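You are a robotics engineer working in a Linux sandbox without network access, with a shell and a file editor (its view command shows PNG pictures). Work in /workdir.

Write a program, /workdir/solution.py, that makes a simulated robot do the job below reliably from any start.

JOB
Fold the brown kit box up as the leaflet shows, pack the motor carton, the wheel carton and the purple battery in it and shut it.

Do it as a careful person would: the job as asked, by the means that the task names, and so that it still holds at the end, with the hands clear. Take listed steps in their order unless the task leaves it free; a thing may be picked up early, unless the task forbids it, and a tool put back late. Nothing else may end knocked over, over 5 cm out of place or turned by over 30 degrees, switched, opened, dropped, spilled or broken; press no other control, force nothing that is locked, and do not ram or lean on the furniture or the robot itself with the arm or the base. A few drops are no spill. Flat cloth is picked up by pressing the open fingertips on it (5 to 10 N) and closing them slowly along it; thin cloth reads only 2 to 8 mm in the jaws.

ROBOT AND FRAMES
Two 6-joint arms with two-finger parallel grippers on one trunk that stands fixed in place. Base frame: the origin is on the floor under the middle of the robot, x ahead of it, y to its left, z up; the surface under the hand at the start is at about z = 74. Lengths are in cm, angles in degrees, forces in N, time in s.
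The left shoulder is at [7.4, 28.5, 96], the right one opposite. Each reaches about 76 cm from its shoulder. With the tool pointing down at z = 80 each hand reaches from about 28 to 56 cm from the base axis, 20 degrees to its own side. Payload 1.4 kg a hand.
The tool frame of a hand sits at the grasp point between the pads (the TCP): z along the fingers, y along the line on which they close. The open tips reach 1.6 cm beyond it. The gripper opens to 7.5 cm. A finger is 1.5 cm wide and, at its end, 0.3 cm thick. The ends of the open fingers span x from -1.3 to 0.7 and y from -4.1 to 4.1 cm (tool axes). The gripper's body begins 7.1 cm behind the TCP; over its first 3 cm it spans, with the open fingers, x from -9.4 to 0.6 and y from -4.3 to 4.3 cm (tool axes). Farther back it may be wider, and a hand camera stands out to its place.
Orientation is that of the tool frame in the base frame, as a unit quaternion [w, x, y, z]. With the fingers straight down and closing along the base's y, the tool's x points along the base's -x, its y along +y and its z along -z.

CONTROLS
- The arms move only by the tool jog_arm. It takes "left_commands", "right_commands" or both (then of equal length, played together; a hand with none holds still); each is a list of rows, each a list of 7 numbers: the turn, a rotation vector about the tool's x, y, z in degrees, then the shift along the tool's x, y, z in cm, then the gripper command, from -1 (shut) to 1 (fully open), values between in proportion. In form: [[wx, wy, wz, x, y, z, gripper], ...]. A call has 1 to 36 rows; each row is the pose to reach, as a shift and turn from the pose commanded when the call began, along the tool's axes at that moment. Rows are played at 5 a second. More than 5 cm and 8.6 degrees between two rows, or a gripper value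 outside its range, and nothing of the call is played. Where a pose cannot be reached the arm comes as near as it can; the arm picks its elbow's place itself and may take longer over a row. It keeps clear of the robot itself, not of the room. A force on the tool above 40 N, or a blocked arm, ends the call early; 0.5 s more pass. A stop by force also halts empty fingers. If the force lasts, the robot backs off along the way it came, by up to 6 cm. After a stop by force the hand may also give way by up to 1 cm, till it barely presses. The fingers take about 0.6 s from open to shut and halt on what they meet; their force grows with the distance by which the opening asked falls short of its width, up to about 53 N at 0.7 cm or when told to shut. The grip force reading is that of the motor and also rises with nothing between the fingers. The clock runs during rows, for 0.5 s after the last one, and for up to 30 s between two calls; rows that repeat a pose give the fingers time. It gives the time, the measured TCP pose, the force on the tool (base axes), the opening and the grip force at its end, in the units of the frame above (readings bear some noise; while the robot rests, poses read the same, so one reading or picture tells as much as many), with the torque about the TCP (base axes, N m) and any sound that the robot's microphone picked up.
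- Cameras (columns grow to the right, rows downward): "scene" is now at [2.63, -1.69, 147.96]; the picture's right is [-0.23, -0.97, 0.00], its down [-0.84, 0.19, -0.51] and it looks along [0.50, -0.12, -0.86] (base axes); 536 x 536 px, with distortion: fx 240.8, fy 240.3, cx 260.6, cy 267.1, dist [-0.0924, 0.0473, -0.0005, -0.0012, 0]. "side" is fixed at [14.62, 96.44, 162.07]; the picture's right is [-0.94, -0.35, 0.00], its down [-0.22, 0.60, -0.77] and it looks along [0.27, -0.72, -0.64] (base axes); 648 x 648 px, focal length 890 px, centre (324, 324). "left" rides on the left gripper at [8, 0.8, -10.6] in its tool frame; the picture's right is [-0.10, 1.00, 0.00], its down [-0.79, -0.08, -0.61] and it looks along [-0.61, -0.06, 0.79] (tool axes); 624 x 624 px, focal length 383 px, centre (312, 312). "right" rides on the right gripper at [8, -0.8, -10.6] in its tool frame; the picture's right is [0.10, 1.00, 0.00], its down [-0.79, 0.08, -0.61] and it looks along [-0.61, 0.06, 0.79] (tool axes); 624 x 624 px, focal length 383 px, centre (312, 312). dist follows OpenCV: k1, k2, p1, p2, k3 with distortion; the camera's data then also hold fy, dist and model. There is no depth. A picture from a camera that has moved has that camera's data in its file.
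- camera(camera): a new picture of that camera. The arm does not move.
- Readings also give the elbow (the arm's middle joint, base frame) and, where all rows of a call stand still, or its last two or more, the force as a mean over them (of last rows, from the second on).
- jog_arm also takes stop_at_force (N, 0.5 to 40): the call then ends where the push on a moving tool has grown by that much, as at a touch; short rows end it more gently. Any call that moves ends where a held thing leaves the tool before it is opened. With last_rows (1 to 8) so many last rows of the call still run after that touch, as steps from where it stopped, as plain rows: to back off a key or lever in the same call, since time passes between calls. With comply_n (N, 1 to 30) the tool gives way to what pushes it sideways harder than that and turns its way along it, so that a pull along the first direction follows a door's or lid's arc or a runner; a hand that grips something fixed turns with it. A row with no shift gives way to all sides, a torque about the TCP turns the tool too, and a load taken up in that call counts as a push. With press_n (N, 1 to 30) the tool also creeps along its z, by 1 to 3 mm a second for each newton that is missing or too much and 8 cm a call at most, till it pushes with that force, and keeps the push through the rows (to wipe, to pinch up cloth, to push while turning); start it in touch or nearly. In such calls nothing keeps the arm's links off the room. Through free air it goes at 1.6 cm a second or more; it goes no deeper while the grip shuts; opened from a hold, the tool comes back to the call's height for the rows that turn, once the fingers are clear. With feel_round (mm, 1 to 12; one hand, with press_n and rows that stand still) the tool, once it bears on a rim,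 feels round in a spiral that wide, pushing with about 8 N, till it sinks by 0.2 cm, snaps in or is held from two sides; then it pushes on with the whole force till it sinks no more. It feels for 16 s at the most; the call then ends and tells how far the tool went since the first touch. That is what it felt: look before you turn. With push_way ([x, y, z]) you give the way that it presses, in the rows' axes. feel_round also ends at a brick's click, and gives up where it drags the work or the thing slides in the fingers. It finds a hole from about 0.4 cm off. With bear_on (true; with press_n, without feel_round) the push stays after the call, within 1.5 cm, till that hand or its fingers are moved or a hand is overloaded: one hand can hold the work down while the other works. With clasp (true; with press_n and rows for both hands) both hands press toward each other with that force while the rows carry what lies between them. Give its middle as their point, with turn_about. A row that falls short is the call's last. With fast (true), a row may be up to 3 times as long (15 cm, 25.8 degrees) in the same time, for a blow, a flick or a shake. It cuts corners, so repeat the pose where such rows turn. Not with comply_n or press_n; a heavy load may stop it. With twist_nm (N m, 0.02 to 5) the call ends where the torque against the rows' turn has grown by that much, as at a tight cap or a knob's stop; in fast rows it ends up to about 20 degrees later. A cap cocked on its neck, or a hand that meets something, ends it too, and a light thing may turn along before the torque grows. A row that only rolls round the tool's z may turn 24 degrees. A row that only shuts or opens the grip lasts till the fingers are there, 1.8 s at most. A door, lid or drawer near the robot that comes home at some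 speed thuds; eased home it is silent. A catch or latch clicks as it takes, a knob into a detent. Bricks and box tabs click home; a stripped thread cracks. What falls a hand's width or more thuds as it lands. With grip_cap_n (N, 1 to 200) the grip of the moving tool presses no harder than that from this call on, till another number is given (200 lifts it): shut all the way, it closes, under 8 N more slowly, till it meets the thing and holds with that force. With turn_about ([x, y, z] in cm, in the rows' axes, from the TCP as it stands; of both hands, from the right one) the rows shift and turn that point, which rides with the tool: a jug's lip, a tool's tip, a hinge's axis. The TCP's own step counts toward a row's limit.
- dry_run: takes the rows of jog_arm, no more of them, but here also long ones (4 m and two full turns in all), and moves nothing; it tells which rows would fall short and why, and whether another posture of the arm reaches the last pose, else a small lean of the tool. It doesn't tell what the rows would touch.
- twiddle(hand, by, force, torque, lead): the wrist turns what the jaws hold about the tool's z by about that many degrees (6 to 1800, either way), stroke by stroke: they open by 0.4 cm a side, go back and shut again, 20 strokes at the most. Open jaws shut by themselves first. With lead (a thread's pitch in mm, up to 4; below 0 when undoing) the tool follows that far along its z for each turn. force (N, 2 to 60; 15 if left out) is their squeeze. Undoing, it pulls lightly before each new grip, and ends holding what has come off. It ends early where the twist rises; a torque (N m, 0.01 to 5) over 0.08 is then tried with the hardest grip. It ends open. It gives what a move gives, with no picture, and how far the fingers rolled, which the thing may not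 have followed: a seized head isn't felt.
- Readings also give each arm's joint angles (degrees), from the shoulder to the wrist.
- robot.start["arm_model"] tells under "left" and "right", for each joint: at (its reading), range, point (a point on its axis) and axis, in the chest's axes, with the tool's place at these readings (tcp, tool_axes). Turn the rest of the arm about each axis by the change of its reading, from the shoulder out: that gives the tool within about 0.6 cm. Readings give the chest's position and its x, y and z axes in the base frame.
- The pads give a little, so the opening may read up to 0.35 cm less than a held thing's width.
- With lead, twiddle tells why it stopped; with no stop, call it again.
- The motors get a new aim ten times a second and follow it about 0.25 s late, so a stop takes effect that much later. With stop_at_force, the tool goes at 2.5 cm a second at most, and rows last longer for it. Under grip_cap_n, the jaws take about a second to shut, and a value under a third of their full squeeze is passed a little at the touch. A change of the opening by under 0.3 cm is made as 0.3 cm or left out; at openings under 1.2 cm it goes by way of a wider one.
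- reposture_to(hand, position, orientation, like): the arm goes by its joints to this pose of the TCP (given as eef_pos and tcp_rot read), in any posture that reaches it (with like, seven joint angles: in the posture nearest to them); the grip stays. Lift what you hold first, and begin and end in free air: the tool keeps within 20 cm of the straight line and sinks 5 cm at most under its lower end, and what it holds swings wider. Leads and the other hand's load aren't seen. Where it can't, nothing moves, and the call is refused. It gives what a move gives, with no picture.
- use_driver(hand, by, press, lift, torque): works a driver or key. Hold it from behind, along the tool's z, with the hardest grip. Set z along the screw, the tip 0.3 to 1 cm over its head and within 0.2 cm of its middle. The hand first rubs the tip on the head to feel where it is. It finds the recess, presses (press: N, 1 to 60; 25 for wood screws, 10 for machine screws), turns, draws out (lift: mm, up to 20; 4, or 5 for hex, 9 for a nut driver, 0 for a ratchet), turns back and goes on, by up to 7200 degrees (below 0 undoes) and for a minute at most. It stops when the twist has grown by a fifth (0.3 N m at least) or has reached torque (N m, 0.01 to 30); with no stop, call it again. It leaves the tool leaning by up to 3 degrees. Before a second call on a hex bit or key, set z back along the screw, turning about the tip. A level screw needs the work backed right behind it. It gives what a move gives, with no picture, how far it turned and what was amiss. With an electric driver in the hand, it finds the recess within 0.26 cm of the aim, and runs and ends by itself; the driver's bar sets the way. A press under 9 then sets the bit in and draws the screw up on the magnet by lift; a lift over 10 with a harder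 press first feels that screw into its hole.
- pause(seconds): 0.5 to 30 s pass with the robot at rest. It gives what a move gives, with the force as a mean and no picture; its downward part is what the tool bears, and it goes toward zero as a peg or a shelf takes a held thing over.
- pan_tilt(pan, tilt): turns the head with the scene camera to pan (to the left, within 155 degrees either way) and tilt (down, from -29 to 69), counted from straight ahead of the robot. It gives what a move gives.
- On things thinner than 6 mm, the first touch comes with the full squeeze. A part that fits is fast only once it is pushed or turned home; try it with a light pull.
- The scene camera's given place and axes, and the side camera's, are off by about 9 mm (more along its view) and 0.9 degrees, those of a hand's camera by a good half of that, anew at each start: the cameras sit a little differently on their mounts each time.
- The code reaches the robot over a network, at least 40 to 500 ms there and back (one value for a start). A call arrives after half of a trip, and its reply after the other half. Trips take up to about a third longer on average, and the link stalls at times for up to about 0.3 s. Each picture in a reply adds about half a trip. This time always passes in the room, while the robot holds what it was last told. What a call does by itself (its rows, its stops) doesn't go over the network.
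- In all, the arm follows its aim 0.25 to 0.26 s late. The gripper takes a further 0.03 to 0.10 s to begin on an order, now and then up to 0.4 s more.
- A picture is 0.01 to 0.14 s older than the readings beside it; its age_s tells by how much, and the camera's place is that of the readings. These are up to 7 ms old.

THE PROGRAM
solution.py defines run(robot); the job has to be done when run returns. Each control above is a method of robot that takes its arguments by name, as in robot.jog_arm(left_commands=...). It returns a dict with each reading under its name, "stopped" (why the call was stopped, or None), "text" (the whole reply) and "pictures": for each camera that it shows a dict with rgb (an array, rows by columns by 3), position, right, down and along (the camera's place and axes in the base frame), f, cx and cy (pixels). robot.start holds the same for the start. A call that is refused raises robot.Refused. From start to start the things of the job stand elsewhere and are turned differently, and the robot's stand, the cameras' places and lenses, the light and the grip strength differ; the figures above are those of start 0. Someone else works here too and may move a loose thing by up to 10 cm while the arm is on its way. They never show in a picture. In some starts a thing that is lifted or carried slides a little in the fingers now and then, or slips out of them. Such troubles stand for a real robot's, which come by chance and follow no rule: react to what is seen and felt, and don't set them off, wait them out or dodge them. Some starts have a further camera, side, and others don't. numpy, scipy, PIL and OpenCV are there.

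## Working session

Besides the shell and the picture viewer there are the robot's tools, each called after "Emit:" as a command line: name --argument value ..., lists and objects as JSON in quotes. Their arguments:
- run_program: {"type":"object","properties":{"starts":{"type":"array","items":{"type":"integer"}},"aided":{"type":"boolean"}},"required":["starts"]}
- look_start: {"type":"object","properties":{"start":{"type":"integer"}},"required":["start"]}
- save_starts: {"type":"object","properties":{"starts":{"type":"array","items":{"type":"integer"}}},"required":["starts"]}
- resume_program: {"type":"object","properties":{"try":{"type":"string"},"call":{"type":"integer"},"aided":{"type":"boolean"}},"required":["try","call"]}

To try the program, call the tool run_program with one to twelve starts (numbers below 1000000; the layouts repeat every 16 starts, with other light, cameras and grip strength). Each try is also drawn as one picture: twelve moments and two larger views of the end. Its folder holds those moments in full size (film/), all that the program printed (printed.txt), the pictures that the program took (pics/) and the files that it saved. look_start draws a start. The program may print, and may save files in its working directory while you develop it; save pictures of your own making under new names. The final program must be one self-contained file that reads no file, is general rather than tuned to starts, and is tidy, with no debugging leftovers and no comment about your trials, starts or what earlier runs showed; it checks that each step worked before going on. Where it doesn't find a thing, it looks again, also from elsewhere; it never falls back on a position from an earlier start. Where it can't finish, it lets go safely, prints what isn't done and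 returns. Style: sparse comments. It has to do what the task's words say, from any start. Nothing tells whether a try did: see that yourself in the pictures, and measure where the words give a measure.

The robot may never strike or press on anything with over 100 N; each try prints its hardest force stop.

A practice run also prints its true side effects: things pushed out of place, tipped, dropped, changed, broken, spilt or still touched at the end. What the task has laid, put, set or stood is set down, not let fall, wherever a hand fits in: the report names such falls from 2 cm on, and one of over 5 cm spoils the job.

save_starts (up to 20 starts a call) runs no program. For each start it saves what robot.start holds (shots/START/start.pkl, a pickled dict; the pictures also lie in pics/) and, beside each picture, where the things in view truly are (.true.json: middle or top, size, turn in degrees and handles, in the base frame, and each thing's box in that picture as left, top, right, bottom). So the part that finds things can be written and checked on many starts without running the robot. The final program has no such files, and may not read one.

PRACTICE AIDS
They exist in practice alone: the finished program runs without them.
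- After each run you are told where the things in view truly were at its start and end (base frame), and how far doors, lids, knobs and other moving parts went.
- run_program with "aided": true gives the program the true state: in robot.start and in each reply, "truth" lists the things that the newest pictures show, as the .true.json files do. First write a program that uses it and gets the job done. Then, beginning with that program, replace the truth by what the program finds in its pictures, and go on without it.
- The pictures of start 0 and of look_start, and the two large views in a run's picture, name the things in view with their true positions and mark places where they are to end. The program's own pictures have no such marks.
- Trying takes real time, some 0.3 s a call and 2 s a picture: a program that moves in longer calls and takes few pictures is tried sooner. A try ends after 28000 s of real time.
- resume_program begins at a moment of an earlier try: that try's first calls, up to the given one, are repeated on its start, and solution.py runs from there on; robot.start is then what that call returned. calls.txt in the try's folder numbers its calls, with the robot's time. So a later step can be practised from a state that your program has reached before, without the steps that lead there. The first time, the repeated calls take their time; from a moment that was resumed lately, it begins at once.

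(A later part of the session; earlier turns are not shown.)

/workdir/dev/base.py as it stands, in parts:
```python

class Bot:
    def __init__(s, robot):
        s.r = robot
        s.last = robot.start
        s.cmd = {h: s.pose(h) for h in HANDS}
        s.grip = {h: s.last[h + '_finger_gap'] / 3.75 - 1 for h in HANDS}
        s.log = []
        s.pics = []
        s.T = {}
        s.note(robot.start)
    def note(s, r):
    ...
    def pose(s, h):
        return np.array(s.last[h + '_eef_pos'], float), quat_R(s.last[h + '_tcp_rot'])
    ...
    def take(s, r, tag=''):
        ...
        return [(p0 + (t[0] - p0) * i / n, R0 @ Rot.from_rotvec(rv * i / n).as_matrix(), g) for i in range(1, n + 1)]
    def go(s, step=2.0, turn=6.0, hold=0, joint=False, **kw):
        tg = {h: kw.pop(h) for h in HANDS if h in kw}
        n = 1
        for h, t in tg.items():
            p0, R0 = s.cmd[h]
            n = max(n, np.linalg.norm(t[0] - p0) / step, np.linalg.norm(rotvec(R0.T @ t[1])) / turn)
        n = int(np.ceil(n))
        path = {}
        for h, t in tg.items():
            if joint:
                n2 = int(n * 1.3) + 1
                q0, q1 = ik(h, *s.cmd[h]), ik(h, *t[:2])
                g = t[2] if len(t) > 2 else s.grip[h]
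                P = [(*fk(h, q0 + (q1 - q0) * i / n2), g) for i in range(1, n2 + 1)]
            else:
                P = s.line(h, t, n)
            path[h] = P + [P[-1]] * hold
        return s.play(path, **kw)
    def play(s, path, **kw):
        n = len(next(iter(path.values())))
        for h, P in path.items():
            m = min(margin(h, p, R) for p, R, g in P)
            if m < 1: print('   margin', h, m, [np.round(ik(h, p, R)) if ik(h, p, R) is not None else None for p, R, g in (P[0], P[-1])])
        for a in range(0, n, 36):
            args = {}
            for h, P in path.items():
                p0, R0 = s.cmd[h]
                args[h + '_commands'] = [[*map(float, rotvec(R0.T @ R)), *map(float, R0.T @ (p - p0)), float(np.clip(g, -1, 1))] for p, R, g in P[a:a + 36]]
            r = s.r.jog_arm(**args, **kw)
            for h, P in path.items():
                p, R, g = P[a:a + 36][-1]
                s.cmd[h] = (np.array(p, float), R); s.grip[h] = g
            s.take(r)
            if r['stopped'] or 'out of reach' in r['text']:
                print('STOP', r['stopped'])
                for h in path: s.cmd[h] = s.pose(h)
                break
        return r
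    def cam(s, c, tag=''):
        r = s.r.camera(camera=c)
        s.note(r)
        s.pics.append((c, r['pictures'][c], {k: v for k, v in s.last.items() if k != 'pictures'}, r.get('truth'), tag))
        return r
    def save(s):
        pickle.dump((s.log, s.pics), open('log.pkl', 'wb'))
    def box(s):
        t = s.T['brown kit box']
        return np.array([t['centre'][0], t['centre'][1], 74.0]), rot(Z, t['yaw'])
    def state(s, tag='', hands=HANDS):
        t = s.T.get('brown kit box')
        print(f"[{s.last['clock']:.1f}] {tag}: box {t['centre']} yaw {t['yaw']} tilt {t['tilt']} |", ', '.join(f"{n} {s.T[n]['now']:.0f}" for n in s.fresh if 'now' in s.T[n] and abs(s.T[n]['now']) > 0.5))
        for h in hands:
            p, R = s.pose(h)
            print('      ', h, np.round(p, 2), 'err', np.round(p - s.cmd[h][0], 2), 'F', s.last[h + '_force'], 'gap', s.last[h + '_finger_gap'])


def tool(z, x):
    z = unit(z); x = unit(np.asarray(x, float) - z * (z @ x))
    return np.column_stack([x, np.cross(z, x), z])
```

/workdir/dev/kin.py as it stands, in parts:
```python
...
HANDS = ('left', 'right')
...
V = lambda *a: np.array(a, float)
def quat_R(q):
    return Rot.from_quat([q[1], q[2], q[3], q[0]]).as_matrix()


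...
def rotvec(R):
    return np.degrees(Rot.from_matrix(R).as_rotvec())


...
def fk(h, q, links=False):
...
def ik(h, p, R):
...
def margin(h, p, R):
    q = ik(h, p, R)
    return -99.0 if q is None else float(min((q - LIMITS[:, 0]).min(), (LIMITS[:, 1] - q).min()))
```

Emit:
run_program --starts '[0,3,6]'

```text
start 0: the program ran to its end; ended at 151 s after 71 calls; force stops 0; side effects: none; picture: runs/004_start0/film.png
truly, at the start (base frame, cm): brown kit box middle [47.5, 4.8, 74.1], turned 3.0 degrees; motor carton middle [43.5, -32.7, 75.9], turned 139.0 degrees; brown kit box inside top [47.5, 5.0, 74.3], turned 3.0 degrees; wheel carton middle [48.7, -27.3, 75.6], turned 139.0 degrees; purple battery middle [53.9, -21.9, 75.2], turned 134.0 degrees; brown kit box left side middle [35.9, 4.3, 74.1], turned to 0.0 degrees (shut 90.0, open 0.0); brown kit box left front ear middle [36.5, -6.9, 74.1], turned to -0.0 degrees (shut 90.0, open 0.0); brown kit box left back ear middle [35.5, 15.3, 74.1], turned to 0.0 degrees (shut 90.0, open 0.0); blue parts tray middle [48.7, -27.3, 74.6], turned 137.0 degrees; brown kit box inner wall middle [48.2, -11.7, 74.1], turned to 0.0 degrees (shut 90.0, open 0.0); brown kit box wall top middle [48.1, -9.0, 74.1], turned to -0.0 degrees (shut 90.0, open 0.0); brown kit box front wall middle [48.0, -6.2, 74.1], turned to -0.0 degrees (shut 90.0, open 0.0); brown kit box back wall middle [47.0, 15.9, 74.1], turned to -0.0 degrees (shut 90.0, open 0.0); brown kit box left lid wing middle [36.0, 26.3, 74.1], turned to 0.0 degrees (shut 90.0, open 0.0); brown kit box lid middle [46.5, 26.4, 74.1], turned to 0.0 degrees (shut 90.0, open 0.0); brown kit box right side middle [59.0, 5.3, 74.1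], turned to 0.0 degrees (shut 90.0, open 0.0)
truly, at the end (base frame, cm): brown kit box middle [47.5, 4.8, 74.1], turned 3.0 degrees; motor carton middle [43.5, -32.7, 75.9], turned 139.0 degrees; brown kit box inside top [47.5, 5.0, 74.3], turned 3.0 degrees; wheel carton middle [48.7, -27.3, 75.6], turned 139.0 degrees; purple battery middle [53.9, -21.9, 75.2], turned 134.0 degrees; brown kit box back wall middle [47.0, 15.9, 74.1], turned to -0.0 degrees (shut 90.0, open 0.0); brown kit box right back ear middle [58.5, 16.4, 74.1], turned to 0.0 degrees (shut 90.0, open 0.0); brown kit box lid middle [46.5, 26.4, 74.1], turned to 0.0 degrees (shut 90.0, open 0.0); brown kit box right side middle [59.0, 5.3, 74.1], turned to 0.0 degrees (shut 90.0, open 0.0); brown kit box left front ear middle [36.5, -6.9, 74.1], turned to -0.0 degrees (shut 90.0, open 0.0); blue parts tray middle [48.7, -27.3, 74.6], turned 137.0 degrees; brown kit box right lid wing middle [57.0, 27.2, 74.1], turned to 0.0 degrees (shut 90.0, open 0.0); brown kit box left back ear middle [35.5, 15.3, 74.1], turned to 0.0 degrees (shut 90.0, open 0.0); brown kit box inner wall middle [48.2, -11.7, 74.1], turned to 0.0 degrees (shut 90.0, open 0.0); brown kit box wall top middle [48.1, -9.0, 74.1], turned to -0.0 degrees (shut 90.0, open 0.0); brown kit box left side middle [35.9, 4.3, 74.1], turned to 0.0 degrees (shut 90.0, open 0.0)
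truly, parts that move: brown kit box left side turns from 90 (shut) to 0 (open) degrees: 0 at the start, 0 to 0 on the way, 0 at the end; brown kit box left front ear turns from 90 (shut) to 0 (open) degrees: -0 at the start, -0 to -0 on the way, -0 at the end; brown kit box left back ear turns from 90 (shut) to 0 (open) degrees: 0 at the start, 0 to 0 on the way, 0 at the end; brown kit box inner wall turns from 90 (shut) to 0 (open) degrees: 0 at the start, 0 to 0 on the way, 0 at the end; brown kit box wall top turns from 90 (shut) to 0 (open) degrees: -0 at the start, -0 to -0 on the way, -0 at the end; brown kit box front wall turns from 90 (shut) to 0 (open) degrees: -0 at the start, -0 to -0 on the way, -0 at the end; brown kit box back wall turns from 90 (shut) to 0 (open) degrees: -0 at the start, -0 to -0 on the way, -0 at the end; brown kit box left lid wing turns from 90 (shut) to 0 (open) degrees: 0 at the start, 0 to 0 on the way, 0 at the end

start 3: the program ran to its end; ended at 164 s after 71 calls; force stops 0; side effects: none; picture: runs/004_start3/film.png
truly, at the start (base frame, cm): brown kit box middle [38.3, 10.3, 74.1], turned 4.0 degrees; motor carton middle [39.7, -20.1, 75.9], turned 8.0 degrees; brown kit box inside top [38.3, 10.5, 74.3], turned 4.0 degrees; wheel carton middle [40.4, -27.6, 75.6], turned 8.0 degrees; purple battery middle [41.2, -35.0, 75.2], turned 3.0 degrees; brown kit box left front ear middle [27.5, -1.6, 74.1], turned to -0.0 degrees (shut 90.0, open 0.0); brown kit box left side middle [26.8, 9.6, 74.1], turned to 0.0 degrees (shut 90.0, open 0.0); blue parts tray middle [40.4, -27.6, 74.6], turned 6.0 degrees; brown kit box front wall middle [39.0, -0.7, 74.1], turned to -0.0 degrees (shut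 90.0, open 0.0); brown kit box wall top middle [39.1, -3.5, 74.1], turned to -0.0 degrees (shut 90.0, open 0.0); brown kit box inner wall middle [39.3, -6.1, 74.1], turned to 0.0 degrees (shut 90.0, open 0.0); brown kit box left back ear middle [26.1, 20.6, 74.1], turned to 0.0 degrees (shut 90.0, open 0.0); brown kit box back wall middle [37.6, 21.4, 74.1], turned to -0.0 degrees (shut 90.0, open 0.0); brown kit box right front ear middle [50.5, -0.2, 74.1], turned to -0.0 degrees (shut 90.0, open 0.0); brown kit box right side middle [49.8, 11.1, 74.1], turned to 0.0 degrees (shut 90.0, open 0.0); brown kit box left lid wing middle [26.4, 31.6, 74.1], turned to 0.0 degrees (shut 90.0, open 0.0)
truly, at the end (base frame, cm): brown kit box middle [38.3, 10.3, 74.1], turned 4.0 degrees; motor carton middle [39.7, -20.1, 75.9], turned 8.0 degrees; brown kit box inside top [38.3, 10.5, 74.3], turned 4.0 degrees; wheel carton middle [40.4, -27.6, 75.6], turned 8.0 degrees; purple battery middle [41.2, -35.0, 75.2], turned 3.0 degrees; blue parts tray middle [40.4, -27.6, 74.6], turned 6.0 degrees; brown kit box right side middle [49.8, 11.1, 74.1], turned to 0.0 degrees (shut 90.0, open 0.0); brown kit box right back ear middle [49.1, 22.1, 74.1], turned to 0.0 degrees (shut 90.0, open 0.0); brown kit box inner wall middle [39.3, -6.1, 74.1], turned to 0.0 degrees (shut 90.0, open 0.0); brown kit box back wall middle [37.6, 21.4, 74.1], turned to -0.0 degrees (shut 90.0, open 0.0); brown kit box right front ear middle [50.5, -0.2, 74.1], turned to -0.0 degrees (shut 90.0, open 0.0); box leaflet middle [68.8, 8.3, 87.3], turned -87.0 degrees; brown kit box wall top middle [39.1, -3.5, 74.1], turned to -0.0 degrees (shut 90.0, open 0.0); brown kit box front wall middle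 [39.0, -0.7, 74.1], turned to -0.0 degrees (shut 90.0, open 0.0); brown kit box right lid wing middle [47.5, 32.9, 74.1], turned to 0.0 degrees (shut 90.0, open 0.0); brown kit box left front ear middle [27.5, -1.6, 74.1], turned to -0.0 degrees (shut 90.0, open 0.0)
truly, parts that move: brown kit box left front ear turns from 90 (shut) to 0 (open) degrees: -0 at the start, -0 to -0 on the way, -0 at the end; brown kit box left side turns from 90 (shut) to 0 (open) degrees: 0 at the start, 0 to 0 on the way, 0 at the end; brown kit box front wall turns from 90 (shut) to 0 (open) degrees: -0 at the start, -0 to -0 on the way, -0 at the end; brown kit box wall top turns from 90 (shut) to 0 (open) degrees: -0 at the start, -0 to -0 on the way, -0 at the end; brown kit box inner wall turns from 90 (shut) to 0 (open) degrees: 0 at the start, 0 to 0 on the way, 0 at the end; brown kit box left back ear turns from 90 (shut) to 0 (open) degrees: 0 at the start, 0 to 0 on the way, 0 at the end; brown kit box back wall turns from 90 (shut) to 0 (open) degrees: -0 at the start, -0 to -0 on the way, -0 at the end; brown kit box right front ear turns from 90 (shut) to 0 (open) degrees: -0 at the start, -0 to -0 on the way, -0 at the end

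start 6: the program ran to its end; ended at 153 s after 71 calls; force stops 0; side effects: none; picture: runs/004_start6/film.png
truly, at the start (base frame, cm): brown kit box middle [48.2, 13.8, 74.1], turned 9.0 degrees; motor carton middle [59.6, -24.6, 75.9], turned -139.0 degrees; brown kit box inside top [48.1, 13.9, 74.3], turned 9.0 degrees; wheel carton middle [55.0, -18.7, 75.6], turned -139.0 degrees; purple battery middle [50.3, -12.9, 75.2], turned -144.0 degrees; brown kit box left side middle [36.7, 12.0, 74.1], turned to 0.0 degrees (shut 90.0, open 0.0); brown kit box left back ear middle [35.1, 22.9, 74.1], turned to 0.0 degrees (shut 90.0, open 0.0); brown kit box left front ear middle [38.4, 0.9, 74.1], turned to -0.0 degrees (shut 90.0, open 0.0); blue parts tray middle [55.0, -18.7, 74.6], turned -141.0 degrees; brown kit box back wall middle [46.5, 24.7, 74.1], turned to -0.0 degrees (shut 90.0, open 0.0); brown kit box front wall middle [49.8, 2.8, 74.1], turned to -0.0 degrees (shut 90.0, open 0.0); brown kit box inner wall middle [50.6, -2.6, 74.1], turned to 0.0 degrees (shut 90.0, open 0.0); brown kit box left lid wing middle [34.4, 33.9, 74.1], turned to 0.0 degrees (shut 90.0, open 0.0); brown kit box wall top middle [50.2, 0.1, 74.1], turned to -0.0 degrees (shut 90.0, open 0.0); brown kit box lid middle [44.9, 35.1, 74.1], turned to 0.0 degrees (shut 90.0, open 0.0); brown kit box right side middle [59.6, 15.5, 74.1], turned to 0.0 degrees (shut 90.0, open 0.0)
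truly, at the end (base frame, cm): brown kit box middle [48.2, 13.8, 74.1], turned 9.0 degrees; motor carton middle [59.6, -24.6, 75.9], turned -139.0 degrees; brown kit box inside top [48.1, 13.9, 74.3], turned 9.0 degrees; wheel carton middle [55.0, -18.7, 75.6], turned -139.0 degrees; purple battery middle [50.3, -12.9, 75.2], turned -144.0 degrees; brown kit box right side middle [59.6, 15.5, 74.1], turned to 0.0 degrees (shut 90.0, open 0.0); brown kit box back wall middle [46.5, 24.7, 74.1], turned to -0.0 degrees (shut 90.0, open 0.0); brown kit box front wall middle [49.8, 2.8, 74.1], turned to -0.0 degrees (shut 90.0, open 0.0); brown kit box left side middle [36.7, 12.0, 74.1], turned to 0.0 degrees (shut 90.0, open 0.0); brown kit box wall top middle [50.2, 0.1, 74.1], turned to -0.0 degrees (shut 90.0, open 0.0); brown kit box right back ear middle [57.9, 26.4, 74.1], turned to 0.0 degrees (shut 90.0, open 0.0); brown kit box right front ear middle [61.3, 4.4, 74.1], turned to -0.0 degrees (shut 90.0, open 0.0); brown kit box inner wall middle [50.6, -2.6, 74.1], turned to 0.0 degrees (shut 90.0, open 0.0); brown kit box left back ear middle [35.1, 22.9, 74.1], turned to 0.0 degrees (shut 90.0, open 0.0); brown kit box left front ear middle [38.4, 0.9, 74.1], turned to -0.0 degrees (shut 90.0, open 0.0); blue parts tray middle [55.0, -18.7, 74.6], turned -141.0 degrees
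truly, parts that move: brown kit box left side turns from 90 (shut) to 0 (open) degrees: 0 at the start, 0 to 0 on the way, 0 at the end; brown kit box left back ear turns from 90 (shut) to 0 (open) degrees: 0 at the start, 0 to 0 on the way, 0 at the end; brown kit box left front ear turns from 90 (shut) to 0 (open) degrees: -0 at the start, -0 to -0 on the way, -0 at the end; brown kit box back wall turns from 90 (shut) to 0 (open) degrees: -0 at the start, -0 to -0 on the way, -0 at the end; brown kit box front wall turns from 90 (shut) to 0 (open) degrees: -0 at the start, -0 to -0 on the way, -0 at the end; brown kit box inner wall turns from 90 (shut) to 0 (open) degrees: 0 at the start, 0 to 0 on the way, 0 at the end; brown kit box left lid wing turns from 90 (shut) to 0 (open) degrees: 0 at the start, 0 to 0 on the way, 0 at the end; brown kit box wall top turns from 90 (shut) to 0 (open) degrees: -0 at the start, -0 to -0 on the way, -0 at the end
```

```bash
cd /workdir; ls runs
```

```text
002_start0
003_start0
004_start0
004_start3
004_start6
```

```bash
cd /workdir; cat > dev/an1.py <<'EOF'
import sys; sys.path.insert(0,'dev')
from kin import *
np.set_printoptions(linewidth=200, suppress=True, precision=2)
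for st in (0,3,6):
    log,_=pickle.load(open(f'runs/004_start{st}/log.pkl','rb'))
    for h in HANDS:
        C=np.array([ik(h,*c[h]) for _,r,c in log]); Q=np.array([np.delete(r[h+'_joint angles'],2) for _,r,c in log])
        E=Q-C; D=np.diff(C,axis=0); E=E[1:]
        out=[]
        for j in range(6):
            up=D[:,j]>3; dn=D[:,j]<-3
            out.append(f"{E[up,j].mean():5.2f}({E[up,j].std():.2f})/{E[dn,j].mean():5.2f}({E[dn,j].std():.2f})")
        print(st,h,' '.join(out))
log,_=pickle.load(open(f'runs/004_start0/log.pkl','rb'))
h='left'
C=np.array([ik(h,*c[h]) for _,r,c in log]); Q=np.array([np.delete(r[h+'_joint angles'],2) for _,r,c in log])
for i in range(1,30): print(C[i]-C[i-1], Q[i]-Q[i-1], Q[i]-C[i], log[i][1][h+'_force'])
EOF
python3 dev/an1.py; head -5 runs/004_start0/printed.txt
```

```text
0 left -0.38(0.13)/ 0.29(0.08) -1.10(0.26)/ 1.16(0.25) -0.73(0.14)/ 1.01(0.23) -0.91(0.22)/ 1.15(0.24) -0.75(0.19)/ 0.82(0.27) -0.95(0.35)/ 0.87(0.33)
0 right -0.36(0.07)/ 0.34(0.10) -1.15(0.18)/ 1.26(0.27) -0.74(0.15)/ 1.07(0.29) -1.03(0.34)/ 1.17(0.28) -0.53(0.20)/ 0.79(0.25) -0.91(0.27)/ 0.86(0.32)
3 left -0.21(0.11)/ 0.26(0.08) -1.02(0.17)/ 1.18(0.23) -0.73(0.21)/ 0.90(0.22) -0.89(0.24)/ 1.00(0.27) -0.78(0.27)/ 0.91(0.23) -0.96(0.37)/ 0.94(0.39)
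3 right -0.38(0.06)/ 0.43(0.11) -1.18(0.30)/ 1.42(0.31) -0.82(0.21)/ 0.96(0.32) -0.83(0.34)/ 1.00(0.22) -0.68(0.14)/ 0.82(0.24) -0.82(0.26)/ 0.90(0.26)
6 left -0.30(0.13)/ 0.34(0.13) -1.14(0.26)/ 1.12(0.24) -0.67(0.22)/ 1.12(0.25) -0.90(0.30)/ 1.03(0.25) -0.76(0.23)/ 0.93(0.23) -0.84(0.30)/ 0.81(0.39)
6 right -0.41(0.11)/ 0.31(0.11) -1.08(0.17)/ 1.31(0.26) -0.66(0.18)/ 0.81(0.27) -0.75(0.38)/ 1.06(0.39) -0.66(0.13)/ 0.70(0.19) -0.96(0.30)/ 0.93(0.29)
[-16.7   24.96 -11.67 -10.68 -33.86  38.36] [-16.5  22.8 -10.4 -10.2 -31.9  36.6] [ 0.36 -1.13  0.61  1.17  1.54 -1.22] [-5.2, 0.4, 1.1]
[ 0.19 -0.74  2.37 -1.72  0.04  0.21] [ 0.1  0.1  1.  -1.8 -0.4  0.7] [ 0.27 -0.29 -0.76  1.09  1.1  -0.73] [2.3, -0.1, 1.6]
[-1.57  0.89 -1.27  1.22 -0.3  -1.76] [-1.4  0.1  0.   0.  -0.2 -0.4] [ 0.44 -1.08  0.51 -0.12  1.2   0.63] [-6.4, -0.5, 1.1]
[ 13.25  -9.35 -20.06  27.81  31.72 -23.17] [ 12.6  -7.1 -19.4  27.1  30.  -23.3] [-0.21  1.17  1.18 -0.84 -0.52  0.5 ] [-0.5, 1.3, -2.4]
[ 0.45 -1.54  0.47  1.1   0.1   0.44] [ 0.2 -1.3 -0.1  1.2  0.1  0. ] [-0.46  1.41  0.61 -0.74 -0.51  0.06] [1.6, -0.2, -1.7]
[-0.49  0.7  -1.2   0.47 -0.1  -0.48] [-0.1  0.  -0.5  0.4  0.  -0.1] [-0.07  0.71  1.31 -0.81 -0.41  0.44] [-1.9, 0.7, -2.5]
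[ -7.67 -21.15  34.59 -10.36 -24.66 -75.69] [ -7.3 -20.8  32.7  -8.6 -23.2 -74.5] [ 0.3   1.06 -0.58  0.95  1.05  1.63] [4.7, -1.8, 0.2]
[ 0.72 -0.59 -0.59  0.9   0.12  0.76] [ 0.3 -0.5 -0.1 -0.2 -0.3 -0.8] [-0.12  1.15 -0.09 -0.16  0.64  0.07] [3.6, 0.4, -0.9]
[-2.95  2.79 -4.65  3.02 -0.45 -3.14] [-2.4  0.6 -3.5  2.2 -0.3 -2.2] [ 0.43 -1.04  1.06 -0.98  0.79  1.01] [-4.6, -1.2, -1.4]
[-10.59   8.03   5.73 -20.34   4.34 103.82] [-10.6   8.2   4.  -18.4   3.1 102.3] [ 0.42 -0.86 -0.67  0.96 -0.45 -0.51] [0.6, -0.6, 1.8]
[ 1.89  0.57  2.69 -3.84  0.49  1.92] [ 1.2  0.6  2.6 -3.3  0.3  1.9] [-0.28 -0.84 -0.76  1.5  -0.64 -0.53] [-0.7, 1.3, 3.3]
[-0.92 -0.23  0.52 -0.01 -0.24 -0.93] [-0.3  0.   0.5 -0.6  0.   0. ] [ 0.34 -0.6  -0.79  0.91 -0.4   0.4 ] [0.2, 0.0, 1.3]
[ 17.49 -18.29   2.32   9.66  17.74 -77.77] [ 16.6 -16.9   2.5   7.9  17.2 -77. ] [-0.55  0.79 -0.6  -0.84 -0.94  1.17] [4.1, -0.7, -0.1]
[-0.26 -0.07  1.68 -1.61 -0.1  -0.24] [ 0.1  0.   1.6 -0.1  0.4 -0.9] [-0.19  0.86 -0.69  0.67 -0.45  0.51] [3.6, -1.8, 1.3]
[-0.37 -0.78 -0.93  1.71 -0.14 -0.35] [-0.2 -0.7  0.   0.1  0.  -0.2] [-0.02  0.94  0.24 -0.94 -0.31  0.66] [2.7, -0.6, -1.5]
[  7.77   4.31  -3.02 -12.03  -0.04  11.39] [  7.6   2.7  -2.3 -10.2   0.2  10. ] [-0.18 -0.67  0.96  0.89 -0.07 -0.73] [-4.6, 3.3, -0.9]
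[ 2.62 -1.34  0.69  0.68  1.39  2.22] [ 2.5  0.1 -0.3  0.1  0.7  2.2] [-0.3   0.77 -0.03  0.31 -0.77 -0.74] [1.8, 0.2, -0.7]
[-0.99  0.   -0.82  0.8  -0.53 -0.84] [-0.4 -0.1  0.   0.1  0.1  0.1] [ 0.29  0.66  0.79 -0.39 -0.14  0.19] [-1.6, 0.1, -2.9]
[-18.59  14.67   7.9  -14.2   -3.86  50.49] [-18.5  13.2   6.4 -12.7  -2.9  48.9] [ 0.37 -0.81 -0.72  1.12  0.82 -1.4 ] [-0.9, -0.6, 3.7]
[ 0.03  0.42  0.77 -1.19  0.01  0.03] [ 0.   0.3  0.7 -1.2 -0.2  0.9] [ 0.34 -0.93 -0.79  1.11  0.61 -0.53] [-0.7, -0.3, 2.2]
[-0.6  -4.01  6.13 -2.09 -0.24 -0.55] [-0.6 -2.   6.2 -1.9 -0.1  0. ] [ 0.34  1.08 -0.72  1.3   0.75  0.02] [4.6, -0.6, -1.4]
[ 15.86  20.11 -39.14  16.88  12.15 -65.59] [ 15.2  17.5 -37.1  14.4  10.8 -65. ] [-0.32 -1.52  1.32 -1.18 -0.6   0.62] [-6.3, 3.4, -0.6]
[ 1.92  3.62 -5.28  1.94  0.84  1.76] [ 2.   3.6 -5.1  1.6  0.8  0.5] [-0.24 -1.54  1.5  -1.53 -0.64 -0.64] [-5.6, 3.4, 0.6]
[ 0.19 -0.14 -0.16  0.33  0.08  0.17] [ 0.1  0.1 -0.5  0.9  0.2  0.3] [-0.33 -1.31  1.16 -0.96 -0.52 -0.51] [-6.0, 3.2, -0.3]
[ -1.13 -31.6   34.74 -18.81  -5.77  74.97] [ -0.4 -29.2  32.7 -16.5  -4.6  74.1] [ 0.4   1.09 -0.88  1.35  0.66 -1.39] [4.3, -2.5, 0.0]
[ 0.96 -0.19 -0.36  0.61  0.63  0.72] [ 0.3 -0.1  0.  -0.2  0.   1.4] [-0.26  1.19 -0.52  0.54  0.02 -0.71] [4.7, -0.8, -1.2]
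[ 1.78 -3.41  0.02  3.52  1.17  1.35] [ 1.6 -3.4 -0.2  1.9  0.6  1.4] [-0.44  1.2  -0.74 -1.08 -0.55 -0.66] [4.8, -0.5, -1.4]
[-15.83  15.85 -13.8   -3.07 -21.19 -87.74] [-15.1  13.7 -12.2  -1.1 -19.9 -86.3] [ 0.29 -0.95  0.86  0.89  0.74  0.78] [-5.8, 0.0, -1.2]
[-1.79  2.63 -3.16  0.9  -1.2  -1.38] [-1.7  2.6 -3.  -0.1 -1.  -1.3] [ 0.38 -0.98  1.02 -0.11  0.94  0.86] [-6.0, 0.2, 0.3]
```

```bash
cd /workdir; cat >> dev/kin.py <<'EOF'


def jacobian(h, q):
    p, R = fk(h, q)
    J = np.zeros((6, 6))
    for j in range(6):
        p2, R2 = fk(h, q + 0.01 * np.eye(6)[j])
        J[:3, j] = (p2 - p) / 0.01
        J[3:, j] = rotvec(R2 @ R.T) / 0.01
    return J
EOF
cat > dev/an2.py <<'EOF'
import sys; sys.path.insert(0,'dev')
from kin import *
np.set_printoptions(linewidth=200, suppress=True, precision=2)
for st in (0,3,6):
    log,_=pickle.load(open(f'runs/004_start{st}/log.pkl','rb'))
    for h in HANDS:
        E=[];T=[]
        for _,r,c in log:
            q=ik(h,np.array(r[h+'_eef_pos']),quat_R(r[h+'_tcp_rot']))
            J=jacobian(h,q); 
            tau=(J[:3].T*0.01*57.3)@r[h+'_force']+J[3:].T@r[h+'_moment']
            E.append(np.radians(q-ik(h,*c[h]))); T.append(tau)
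        E=np.array(E);T=np.array(T)
        out=[]
        for j in range(6):
            k,b=np.polyfit(E[:,j],T[:,j],1); out.append(f'{k:6.1f} {b:5.2f} ({np.std(T[:,j]-k*E[:,j]-b):.2f})')
        print(st,h,' | '.join(out))
EOF
python3 dev/an2.py
```

```text
0 left   47.3  0.01 (0.35) |   -8.6  0.10 (0.54) |  103.1  0.03 (0.63) |  -26.1  0.13 (0.93) |   -2.0  0.03 (0.18) |    5.2  0.01 (0.11)
0 right   39.7 -0.10 (0.31) |  -10.5  0.17 (0.61) |  103.4 -0.04 (0.49) |  -34.0  0.05 (0.90) |   -1.1  0.06 (0.16) |    2.7  0.01 (0.11)
3 left   46.3 -0.02 (0.35) |   -7.4  0.11 (0.52) |   99.2  0.02 (0.61) |  -27.9  0.10 (0.90) |   -1.1  0.01 (0.18) |    4.5  0.00 (0.11)
3 right   33.9 -0.07 (0.34) |  -10.1  0.21 (0.54) |  104.2  0.12 (0.57) |  -42.8  0.10 (0.95) |   -1.1  0.05 (0.16) |    3.1  0.01 (0.12)
6 left   45.8 -0.01 (0.30) |   -8.7  0.12 (0.54) |   99.0 -0.05 (0.58) |  -34.0  0.18 (0.88) |   -1.1  0.03 (0.17) |    4.7  0.00 (0.11)
6 right   44.7  0.00 (0.36) |   -9.3  0.14 (0.55) |  105.9  0.12 (0.78) |  -36.7  0.13 (0.96) |   -1.4  0.03 (0.18) |    4.0  0.00 (0.11)
```

```bash
cd /workdir; cat > dev/an2.py <<'EOF'
import sys; sys.path.insert(0,'dev')
from kin import *
from scipy.optimize import least_squares
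np.set_printoptions(linewidth=200, suppress=True, precision=3)
D=[]
for st in (0,3,6):
    log,_=pickle.load(open(f'runs/004_start{st}/log.pkl','rb'))
    for h in HANDS:
        for _,r,c in log:
            q=ik(h,np.array(r[h+'_eef_pos']),quat_R(r[h+'_tcp_rot']))
            J=jacobian(h,q); J[:3]*=0.573
            D.append((J,np.radians(q-ik(h,*c[h])),np.r_[r[h+'_force'],r[h+'_moment']]))
Js=np.array([d[0] for d in D]);E=np.array([d[1] for d in D]);W=np.array([d[2] for d in D])
def pred(x):
    tau=E*x[:6]
    A=Js@Js.transpose(0,2,1)+np.diag([x[6]**2]*3+[x[7]**2]*3)
    return np.linalg.solve(A,(Js@tau[:,:,None]))[:,:,0]
def res(x): return ((pred(x)-W)*[1,1,1,20,20,20]).ravel()
r=least_squares(res,[80,80,80,10,10,10,0.05,1.0]); print(r.x, np.std(pred(r.x)-W,0), np.std(W,0))
def pred2(x):
    tau=E*x[:6]; Jv=Js[:,:3]
    return np.linalg.solve(Jv@Jv.transpose(0,2,1)+x[6]**2*np.eye(3),Jv@tau[:,:,None])[:,:,0]
r=least_squares(lambda x:(pred2(x)-W[:,:3]).ravel(),[80,80,80,10,10,10,0.05]); print(r.x, np.std(pred2(r.x)-W[:,:3],0))
EOF
python3 dev/an2.py
```

```text
[ 74.86   46.956 204.273  30.939  49.791  54.738   0.178   3.604] [2.004 0.886 0.801 0.033 0.05  0.035] [4.643 1.228 1.343 0.056 0.062 0.058]
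[ 66.305  46.125 204.843  21.924   5.503  52.723   0.175] [2.013 0.821 0.817]
```

```bash
cd /workdir; python3 - <<'EOF'
s=open('dev/base.py').read()
a=s.index("    def play(s, path, **kw):"); b=s.index("    def cam(s, c")
s=s[:a]+'''    def play(s, path, **kw):
        n = len(next(iter(path.values())))
        raw = {}
        for h, P in path.items():
            raw[h] = []
            q0, d = ik(h, *s.cmd[h]), s.dirn[h]
            for p, R, g in P:
                q = ik(h, p, R)
                if q is None or margin(h, p, R) < 1.5:
                    raise RuntimeError(f'unreachable {h} {p} {q}')
                d = np.clip(d + (q - q0) / 0.15, -1, 1); q0 = q
                raw[h].append((*fk(h, q + d * DEAD), g, d))
        for a in range(0, n, 36):
            args = {}
            for h, P in raw.items():
                p0, R0 = s.raw[h]
                args[h + '_commands'] = [[*map(float, rotvec(R0.T @ R)), *map(float, R0.T @ (p - p0)), float(np.clip(g, -1, 1))] for p, R, g, d in P[a:a + 36]]
            r = s.r.jog_arm(**args, **kw)
            for h, P in path.items():
                p, R, g = P[a:a + 36][-1]
                s.cmd[h] = (np.array(p, float), R); s.grip[h] = g
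                s.raw[h] = raw[h][a:a + 36][-1][:2]; s.dirn[h] = raw[h][a:a + 36][-1][3]
            s.take(r)
            if r['stopped'] or 'out of reach' in r['text']:
                print('STOP', r['stopped'])
                for h in path: s.cmd[h] = s.raw[h] = s.pose(h)
                break
        return r
'''+s[b:]
s=s.replace("        s.log = []\n","        s.log = []\n        s.raw = dict(s.cmd)\n        s.dirn = {h: np.zeros(6) for h in HANDS}\n")
s=s.replace("class Bot:","DEAD = V(0.33, 1.15, 0.87, 1.0, 0.77, 0.9)\nclass Bot:")
s=s.replace("def go(s, step=2.0, turn=6.0,","def go(s, step=2.0, turn=4.5,")
s+='''

def tipped(p, R, g=-1):
    return (np.asarray(p, float) - R @ V(0, 0, 1.6), R, g)
'''
open('dev/base.py','w').write(s)
EOF
cat > dev/e4.py <<'EOF'
def run(robot):
    b = Bot(robot)
    try: exp(b)
    finally: b.save()
def exp(b):
    o, B = b.box()
    P = lambda u, v, w: o + B @ V(u, v, w)
    RL = B @ tool(V(1, 0, -1), Y)
    RR = B @ tool(V(0.3, 0.45, -1), -X - 0.5 * Y)
    b.go(left=tipped(P(-17, 4, 12), RL), right=tipped(P(-1, -5, 10), RR), joint=True)
    b.go(left=tipped(P(-16.5, 4, 2), RL), right=tipped(P(-1, -5, 2), RR), hold=1)
    b.state('above')
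    for z in (1, 0.5, 0, -0.5, -1, -1.5):
        b.go(right=tipped(P(-1, -5, z), RR), hold=1); b.state(f'z {z}', ['right'])
    for z in (1, 0.5, 0, -0.5):
        b.go(left=tipped(P(-16.5, 4, z), RL), hold=1); b.state(f'z {z}', ['left'])
    b.cam('left'); b.cam('side')
    for u in (-15, -14, -13.3):
        b.go(left=tipped(P(u, 4, -0.4), RL), hold=1, step=0.5); b.state(f'u {u}', ['left'])
    b.cam('left')
    for a in (0, 10, 20, 35, 50, 70, 90):
        r = 4.0 if a < 30 else 3.6
        b.go(left=tipped(P(-9.15 - r * np.cos(np.radians(a)), 4, r * np.sin(np.radians(a))), RL), step=0.4); b.state(f'a {a}', ['left'])
        if a in (20, 90): b.cam('left')
    b.cam('side')
    for top in (90, 110, 130, 150):
        a = top
        b.go(left=tipped(P(-9.3, 4, 3.6), RL), step=1)
        b.go(left=tipped(P(-9.15 - r * np.cos(np.radians(a)), 4, r * np.sin(np.radians(a))+0.3), RL), step=0.5, hold=2); b.state(f'a {a}', ['left'])
        b.go(left=tipped(P(-9.3, 4, 3.6), RL), step=1)
        b.go(left=tipped(P(-16, 4, 2.5), RL), step=1); b.state('released', [])
        b.take(b.r.pause(seconds=5)); b.state('after 5 s', [])
    b.take(b.r.pause(seconds=30)); b.state('after 30 s', [])
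    b.cam('left'); b.cam('side')
EOF
cat dev/kin.py dev/base.py dev/e4.py > solution.py
```

```text
(no output)
```

Emit:
run_program --starts '[0]' --aided true

```text
start 0: the program ran to its end; ended at 113 s after 51 calls; force stops 2, the hardest at 40 N; side effects: kit box is still touched; picture: runs/005_start0/film.png
truly, at the start (base frame, cm): brown kit box middle [47.5, 4.8, 74.1], turned 3.0 degrees; motor carton middle [43.5, -32.7, 75.9], turned 139.0 degrees; brown kit box inside top [47.5, 5.0, 74.3], turned 3.0 degrees; wheel carton middle [48.7, -27.3, 75.6], turned 139.0 degrees; purple battery middle [53.9, -21.9, 75.2], turned 134.0 degrees; brown kit box left side middle [35.9, 4.3, 74.1], turned to 0.0 degrees (shut 90.0, open 0.0); brown kit box left front ear middle [36.5, -6.9, 74.1], turned to -0.0 degrees (shut 90.0, open 0.0); brown kit box left back ear middle [35.5, 15.3, 74.1], turned to 0.0 degrees (shut 90.0, open 0.0); blue parts tray middle [48.7, -27.3, 74.6], turned 137.0 degrees; brown kit box inner wall middle [48.2, -11.7, 74.1], turned to 0.0 degrees (shut 90.0, open 0.0); brown kit box wall top middle [48.1, -9.0, 74.1], turned to -0.0 degrees (shut 90.0, open 0.0); brown kit box front wall middle [48.0, -6.2, 74.1], turned to -0.0 degrees (shut 90.0, open 0.0); brown kit box back wall middle [47.0, 15.9, 74.1], turned to -0.0 degrees (shut 90.0, open 0.0); brown kit box left lid wing middle [36.0, 26.3, 74.1], turned to 0.0 degrees (shut 90.0, open 0.0); brown kit box lid middle [46.5, 26.4, 74.1], turned to 0.0 degrees (shut 90.0, open 0.0); brown kit box right side middle [59.0, 5.3, 74.1], turned to 0.0 degrees (shut 90.0, open 0.0)
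truly, at the end (base frame, cm): brown kit box middle [49.3, 5.6, 74.1], turned 1.0 degrees; motor carton middle [43.5, -32.7, 75.9], turned 139.0 degrees; brown kit box inside top [49.3, 5.8, 74.3], turned 1.0 degrees; wheel carton middle [48.7, -27.3, 75.6], turned 139.0 degrees; purple battery middle [53.9, -21.9, 75.2], turned 134.0 degrees; brown kit box front wall middle [49.5, -5.5, 74.2], turned to 0.0 degrees (shut 90.0, open 0.0); brown kit box wall top middle [49.6, -8.2, 74.2], turned to -0.0 degrees (shut 90.0, open 0.0); brown kit box left side middle [37.7, 5.3, 74.1], turned to 0.0 degrees (shut 90.0, open 0.0); brown kit box left back ear middle [37.5, 16.4, 74.2], turned to 0.1 degrees (shut 90.0, open 0.0); brown kit box left front ear middle [38.0, -5.9, 74.2], turned to 0.0 degrees (shut 90.0, open 0.0); brown kit box inner wall middle [49.7, -10.9, 74.2], turned to -0.0 degrees (shut 90.0, open 0.0); brown kit box right front ear middle [61.1, -5.3, 74.2], turned to 0.0 degrees (shut 90.0, open 0.0); brown kit box right side middle [60.8, 5.9, 74.2], turned to 0.0 degrees (shut 90.0, open 0.0); brown kit box back wall middle [49.0, 16.7, 74.1], turned to 0.0 degrees (shut 90.0, open 0.0); brown kit box left lid wing middle [38.2, 27.3, 74.2], turned to 0.0 degrees (shut 90.0, open 0.0); brown kit box right back ear middle [60.5, 16.9, 74.2], turned to 0.0 degrees (shut 90.0, open 0.0)
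truly, parts that move: brown kit box left side turns from 90 (shut) to 0 (open) degrees: 0 at the start, 0 to 0 on the way, 0 at the end; brown kit box left front ear turns from 90 (shut) to 0 (open) degrees: -0 at the start, -0 to -0 on the way, 0 at the end; brown kit box left back ear turns from 90 (shut) to 0 (open) degrees: 0 at the start, 0 to 0.1 on the way, 0.1 at the end; brown kit box inner wall turns from 90 (shut) to 0 (open) degrees: 0 at the start, 0 to 0 on the way, -0 at the end; brown kit box wall top turns from 90 (shut) to 0 (open) degrees: -0 at the start, -0 to -0 on the way, -0 at the end; brown kit box front wall turns from 90 (shut) to 0 (open) degrees: -0 at the start, -0 to -0 on the way, 0 at the end; brown kit box back wall turns from 90 (shut) to 0 (open) degrees: -0 at the start, -0 to -0 on the way, 0 at the end; brown kit box left lid wing turns from 90 (shut) to 0 (open) degrees: 0 at the start, 0 to 0 on the way, 0 at the end
 err [ 0.04  0.17 -0.26] F [0.3, -0.4, -3.9] gap 0.0
   !! 31.2 stops so far: 2, the hardest at 40 N
[31.2] a 70: box [49.3, 5.6, 74.2] yaw 1.0 tilt 0 | 
       left [35.79  8.27 78.25] err [-0.    0.08 -0.26] F [-0.5, 0.5, -4.5] gap 0.0
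   !! 32.6 stops so far: 2, the hardest at 40 N
[32.6] a 90: box [49.3, 5.6, 74.2] yaw 1.0 tilt 0 | 
       left [36.95  8.53 78.45] err [-0.07  0.27 -0.28] F [-3.0, 2.4, 3.1] gap 0.0
   !! 33.7 stops so far: 2, the hardest at 40 N
   !! 34.9 stops so far: 2, the hardest at 40 N
[34.9] a 90: box [49.3, 5.6, 74.2] yaw 1.0 tilt 0 | 
       left [37.01  8.49 78.73] err [-0.01  0.23 -0.3 ] F [-1.5, -0.3, -3.3] gap 0.0
   !! 35.7 stops so far: 2, the hardest at 40 N
   !! 37.7 stops so far: 2, the hardest at 40 N
[37.7] released: box [49.3, 5.6, 74.1] yaw 1.0 tilt 0 | 
   !! 43.3 stops so far: 2, the hardest at 40 N
[43.3] after 5 s: box [49.3, 5.6, 74.1] yaw 1.0 tilt 0 | 
   !! 45.3 stops so far: 2, the hardest at 40 N
   !! 46.9 stops so far: 2, the hardest at 40 N
[46.9] a 110: box [49.3, 5.6, 74.1] yaw 1.0 tilt 0 | 
       left [38.36  8.37 78.61] err [ 0.11  0.05 -0.2 ] F [-3.2, 2.3, 2.6] gap 0.0
   !! 47.9 stops so far: 2, the hardest at 40 N
   !! 49.9 stops so far: 2, the hardest at 40 N
[49.9] released: box [49.3, 5.6, 74.1] yaw 1.0 tilt 0 | 
   !! 55.5 stops so far: 2, the hardest at 40 N
[55.5] after 5 s: box [49.3, 5.6, 74.1] yaw 1.0 tilt 0 | 
   !! 57.5 stops so far: 2, the hardest at 40 N
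   !! 59.7 stops so far: 2, the hardest at 40 N
[59.7] a 130: box [49.3, 5.6, 74.1] yaw 1.0 tilt 0 | 
       left [39.41  8.48 77.86] err [ 0.08  0.1  -0.33] F [-3.8, 2.9, 3.2] gap 0.0
   !! 60.9 stops so far: 2, the hardest at 40 N
   !! 62.9 stops so far: 2, the hardest at 40 N
[62.9] released: box [49.3, 5.6, 74.2] yaw 1.0 tilt 0 | 
   !! 68.5 stops so far: 2, the hardest at 40 N
[68.5] after 5 s: box [49.3, 5.6, 74.1] yaw 1.0 tilt 0 | 
   !! 70.5 stops so far: 2, the hardest at 40 N
   !! 73.1 stops so far: 2, the hardest at 40 N
[73.1] a 150: box [49.3, 5.6, 74.1] yaw 1.0 tilt 0 | 
       left [40.16  8.44 77.02] err [ 0.02  0.02 -0.21] F [-3.6, 1.9, 3.3] gap 0.0
   !! 74.5 stops so far: 2, the hardest at 40 N
   !! 76.5 stops so far: 2, the hardest at 40 N
[76.5] released: box [49.3, 5.6, 74.1] yaw 1.0 tilt 0 | 
   !! 82.1 stops so far: 2, the hardest at 40 N
[82.1] after 5 s: box [49.3, 5.6, 74.1] yaw 1.0 tilt 0 | 
   !! 112.7 stops so far: 2, the hardest at 40 N
[112.7] after 30 s: box [49.3, 5.6, 74.1] yaw 1.0 tilt 0 |
```

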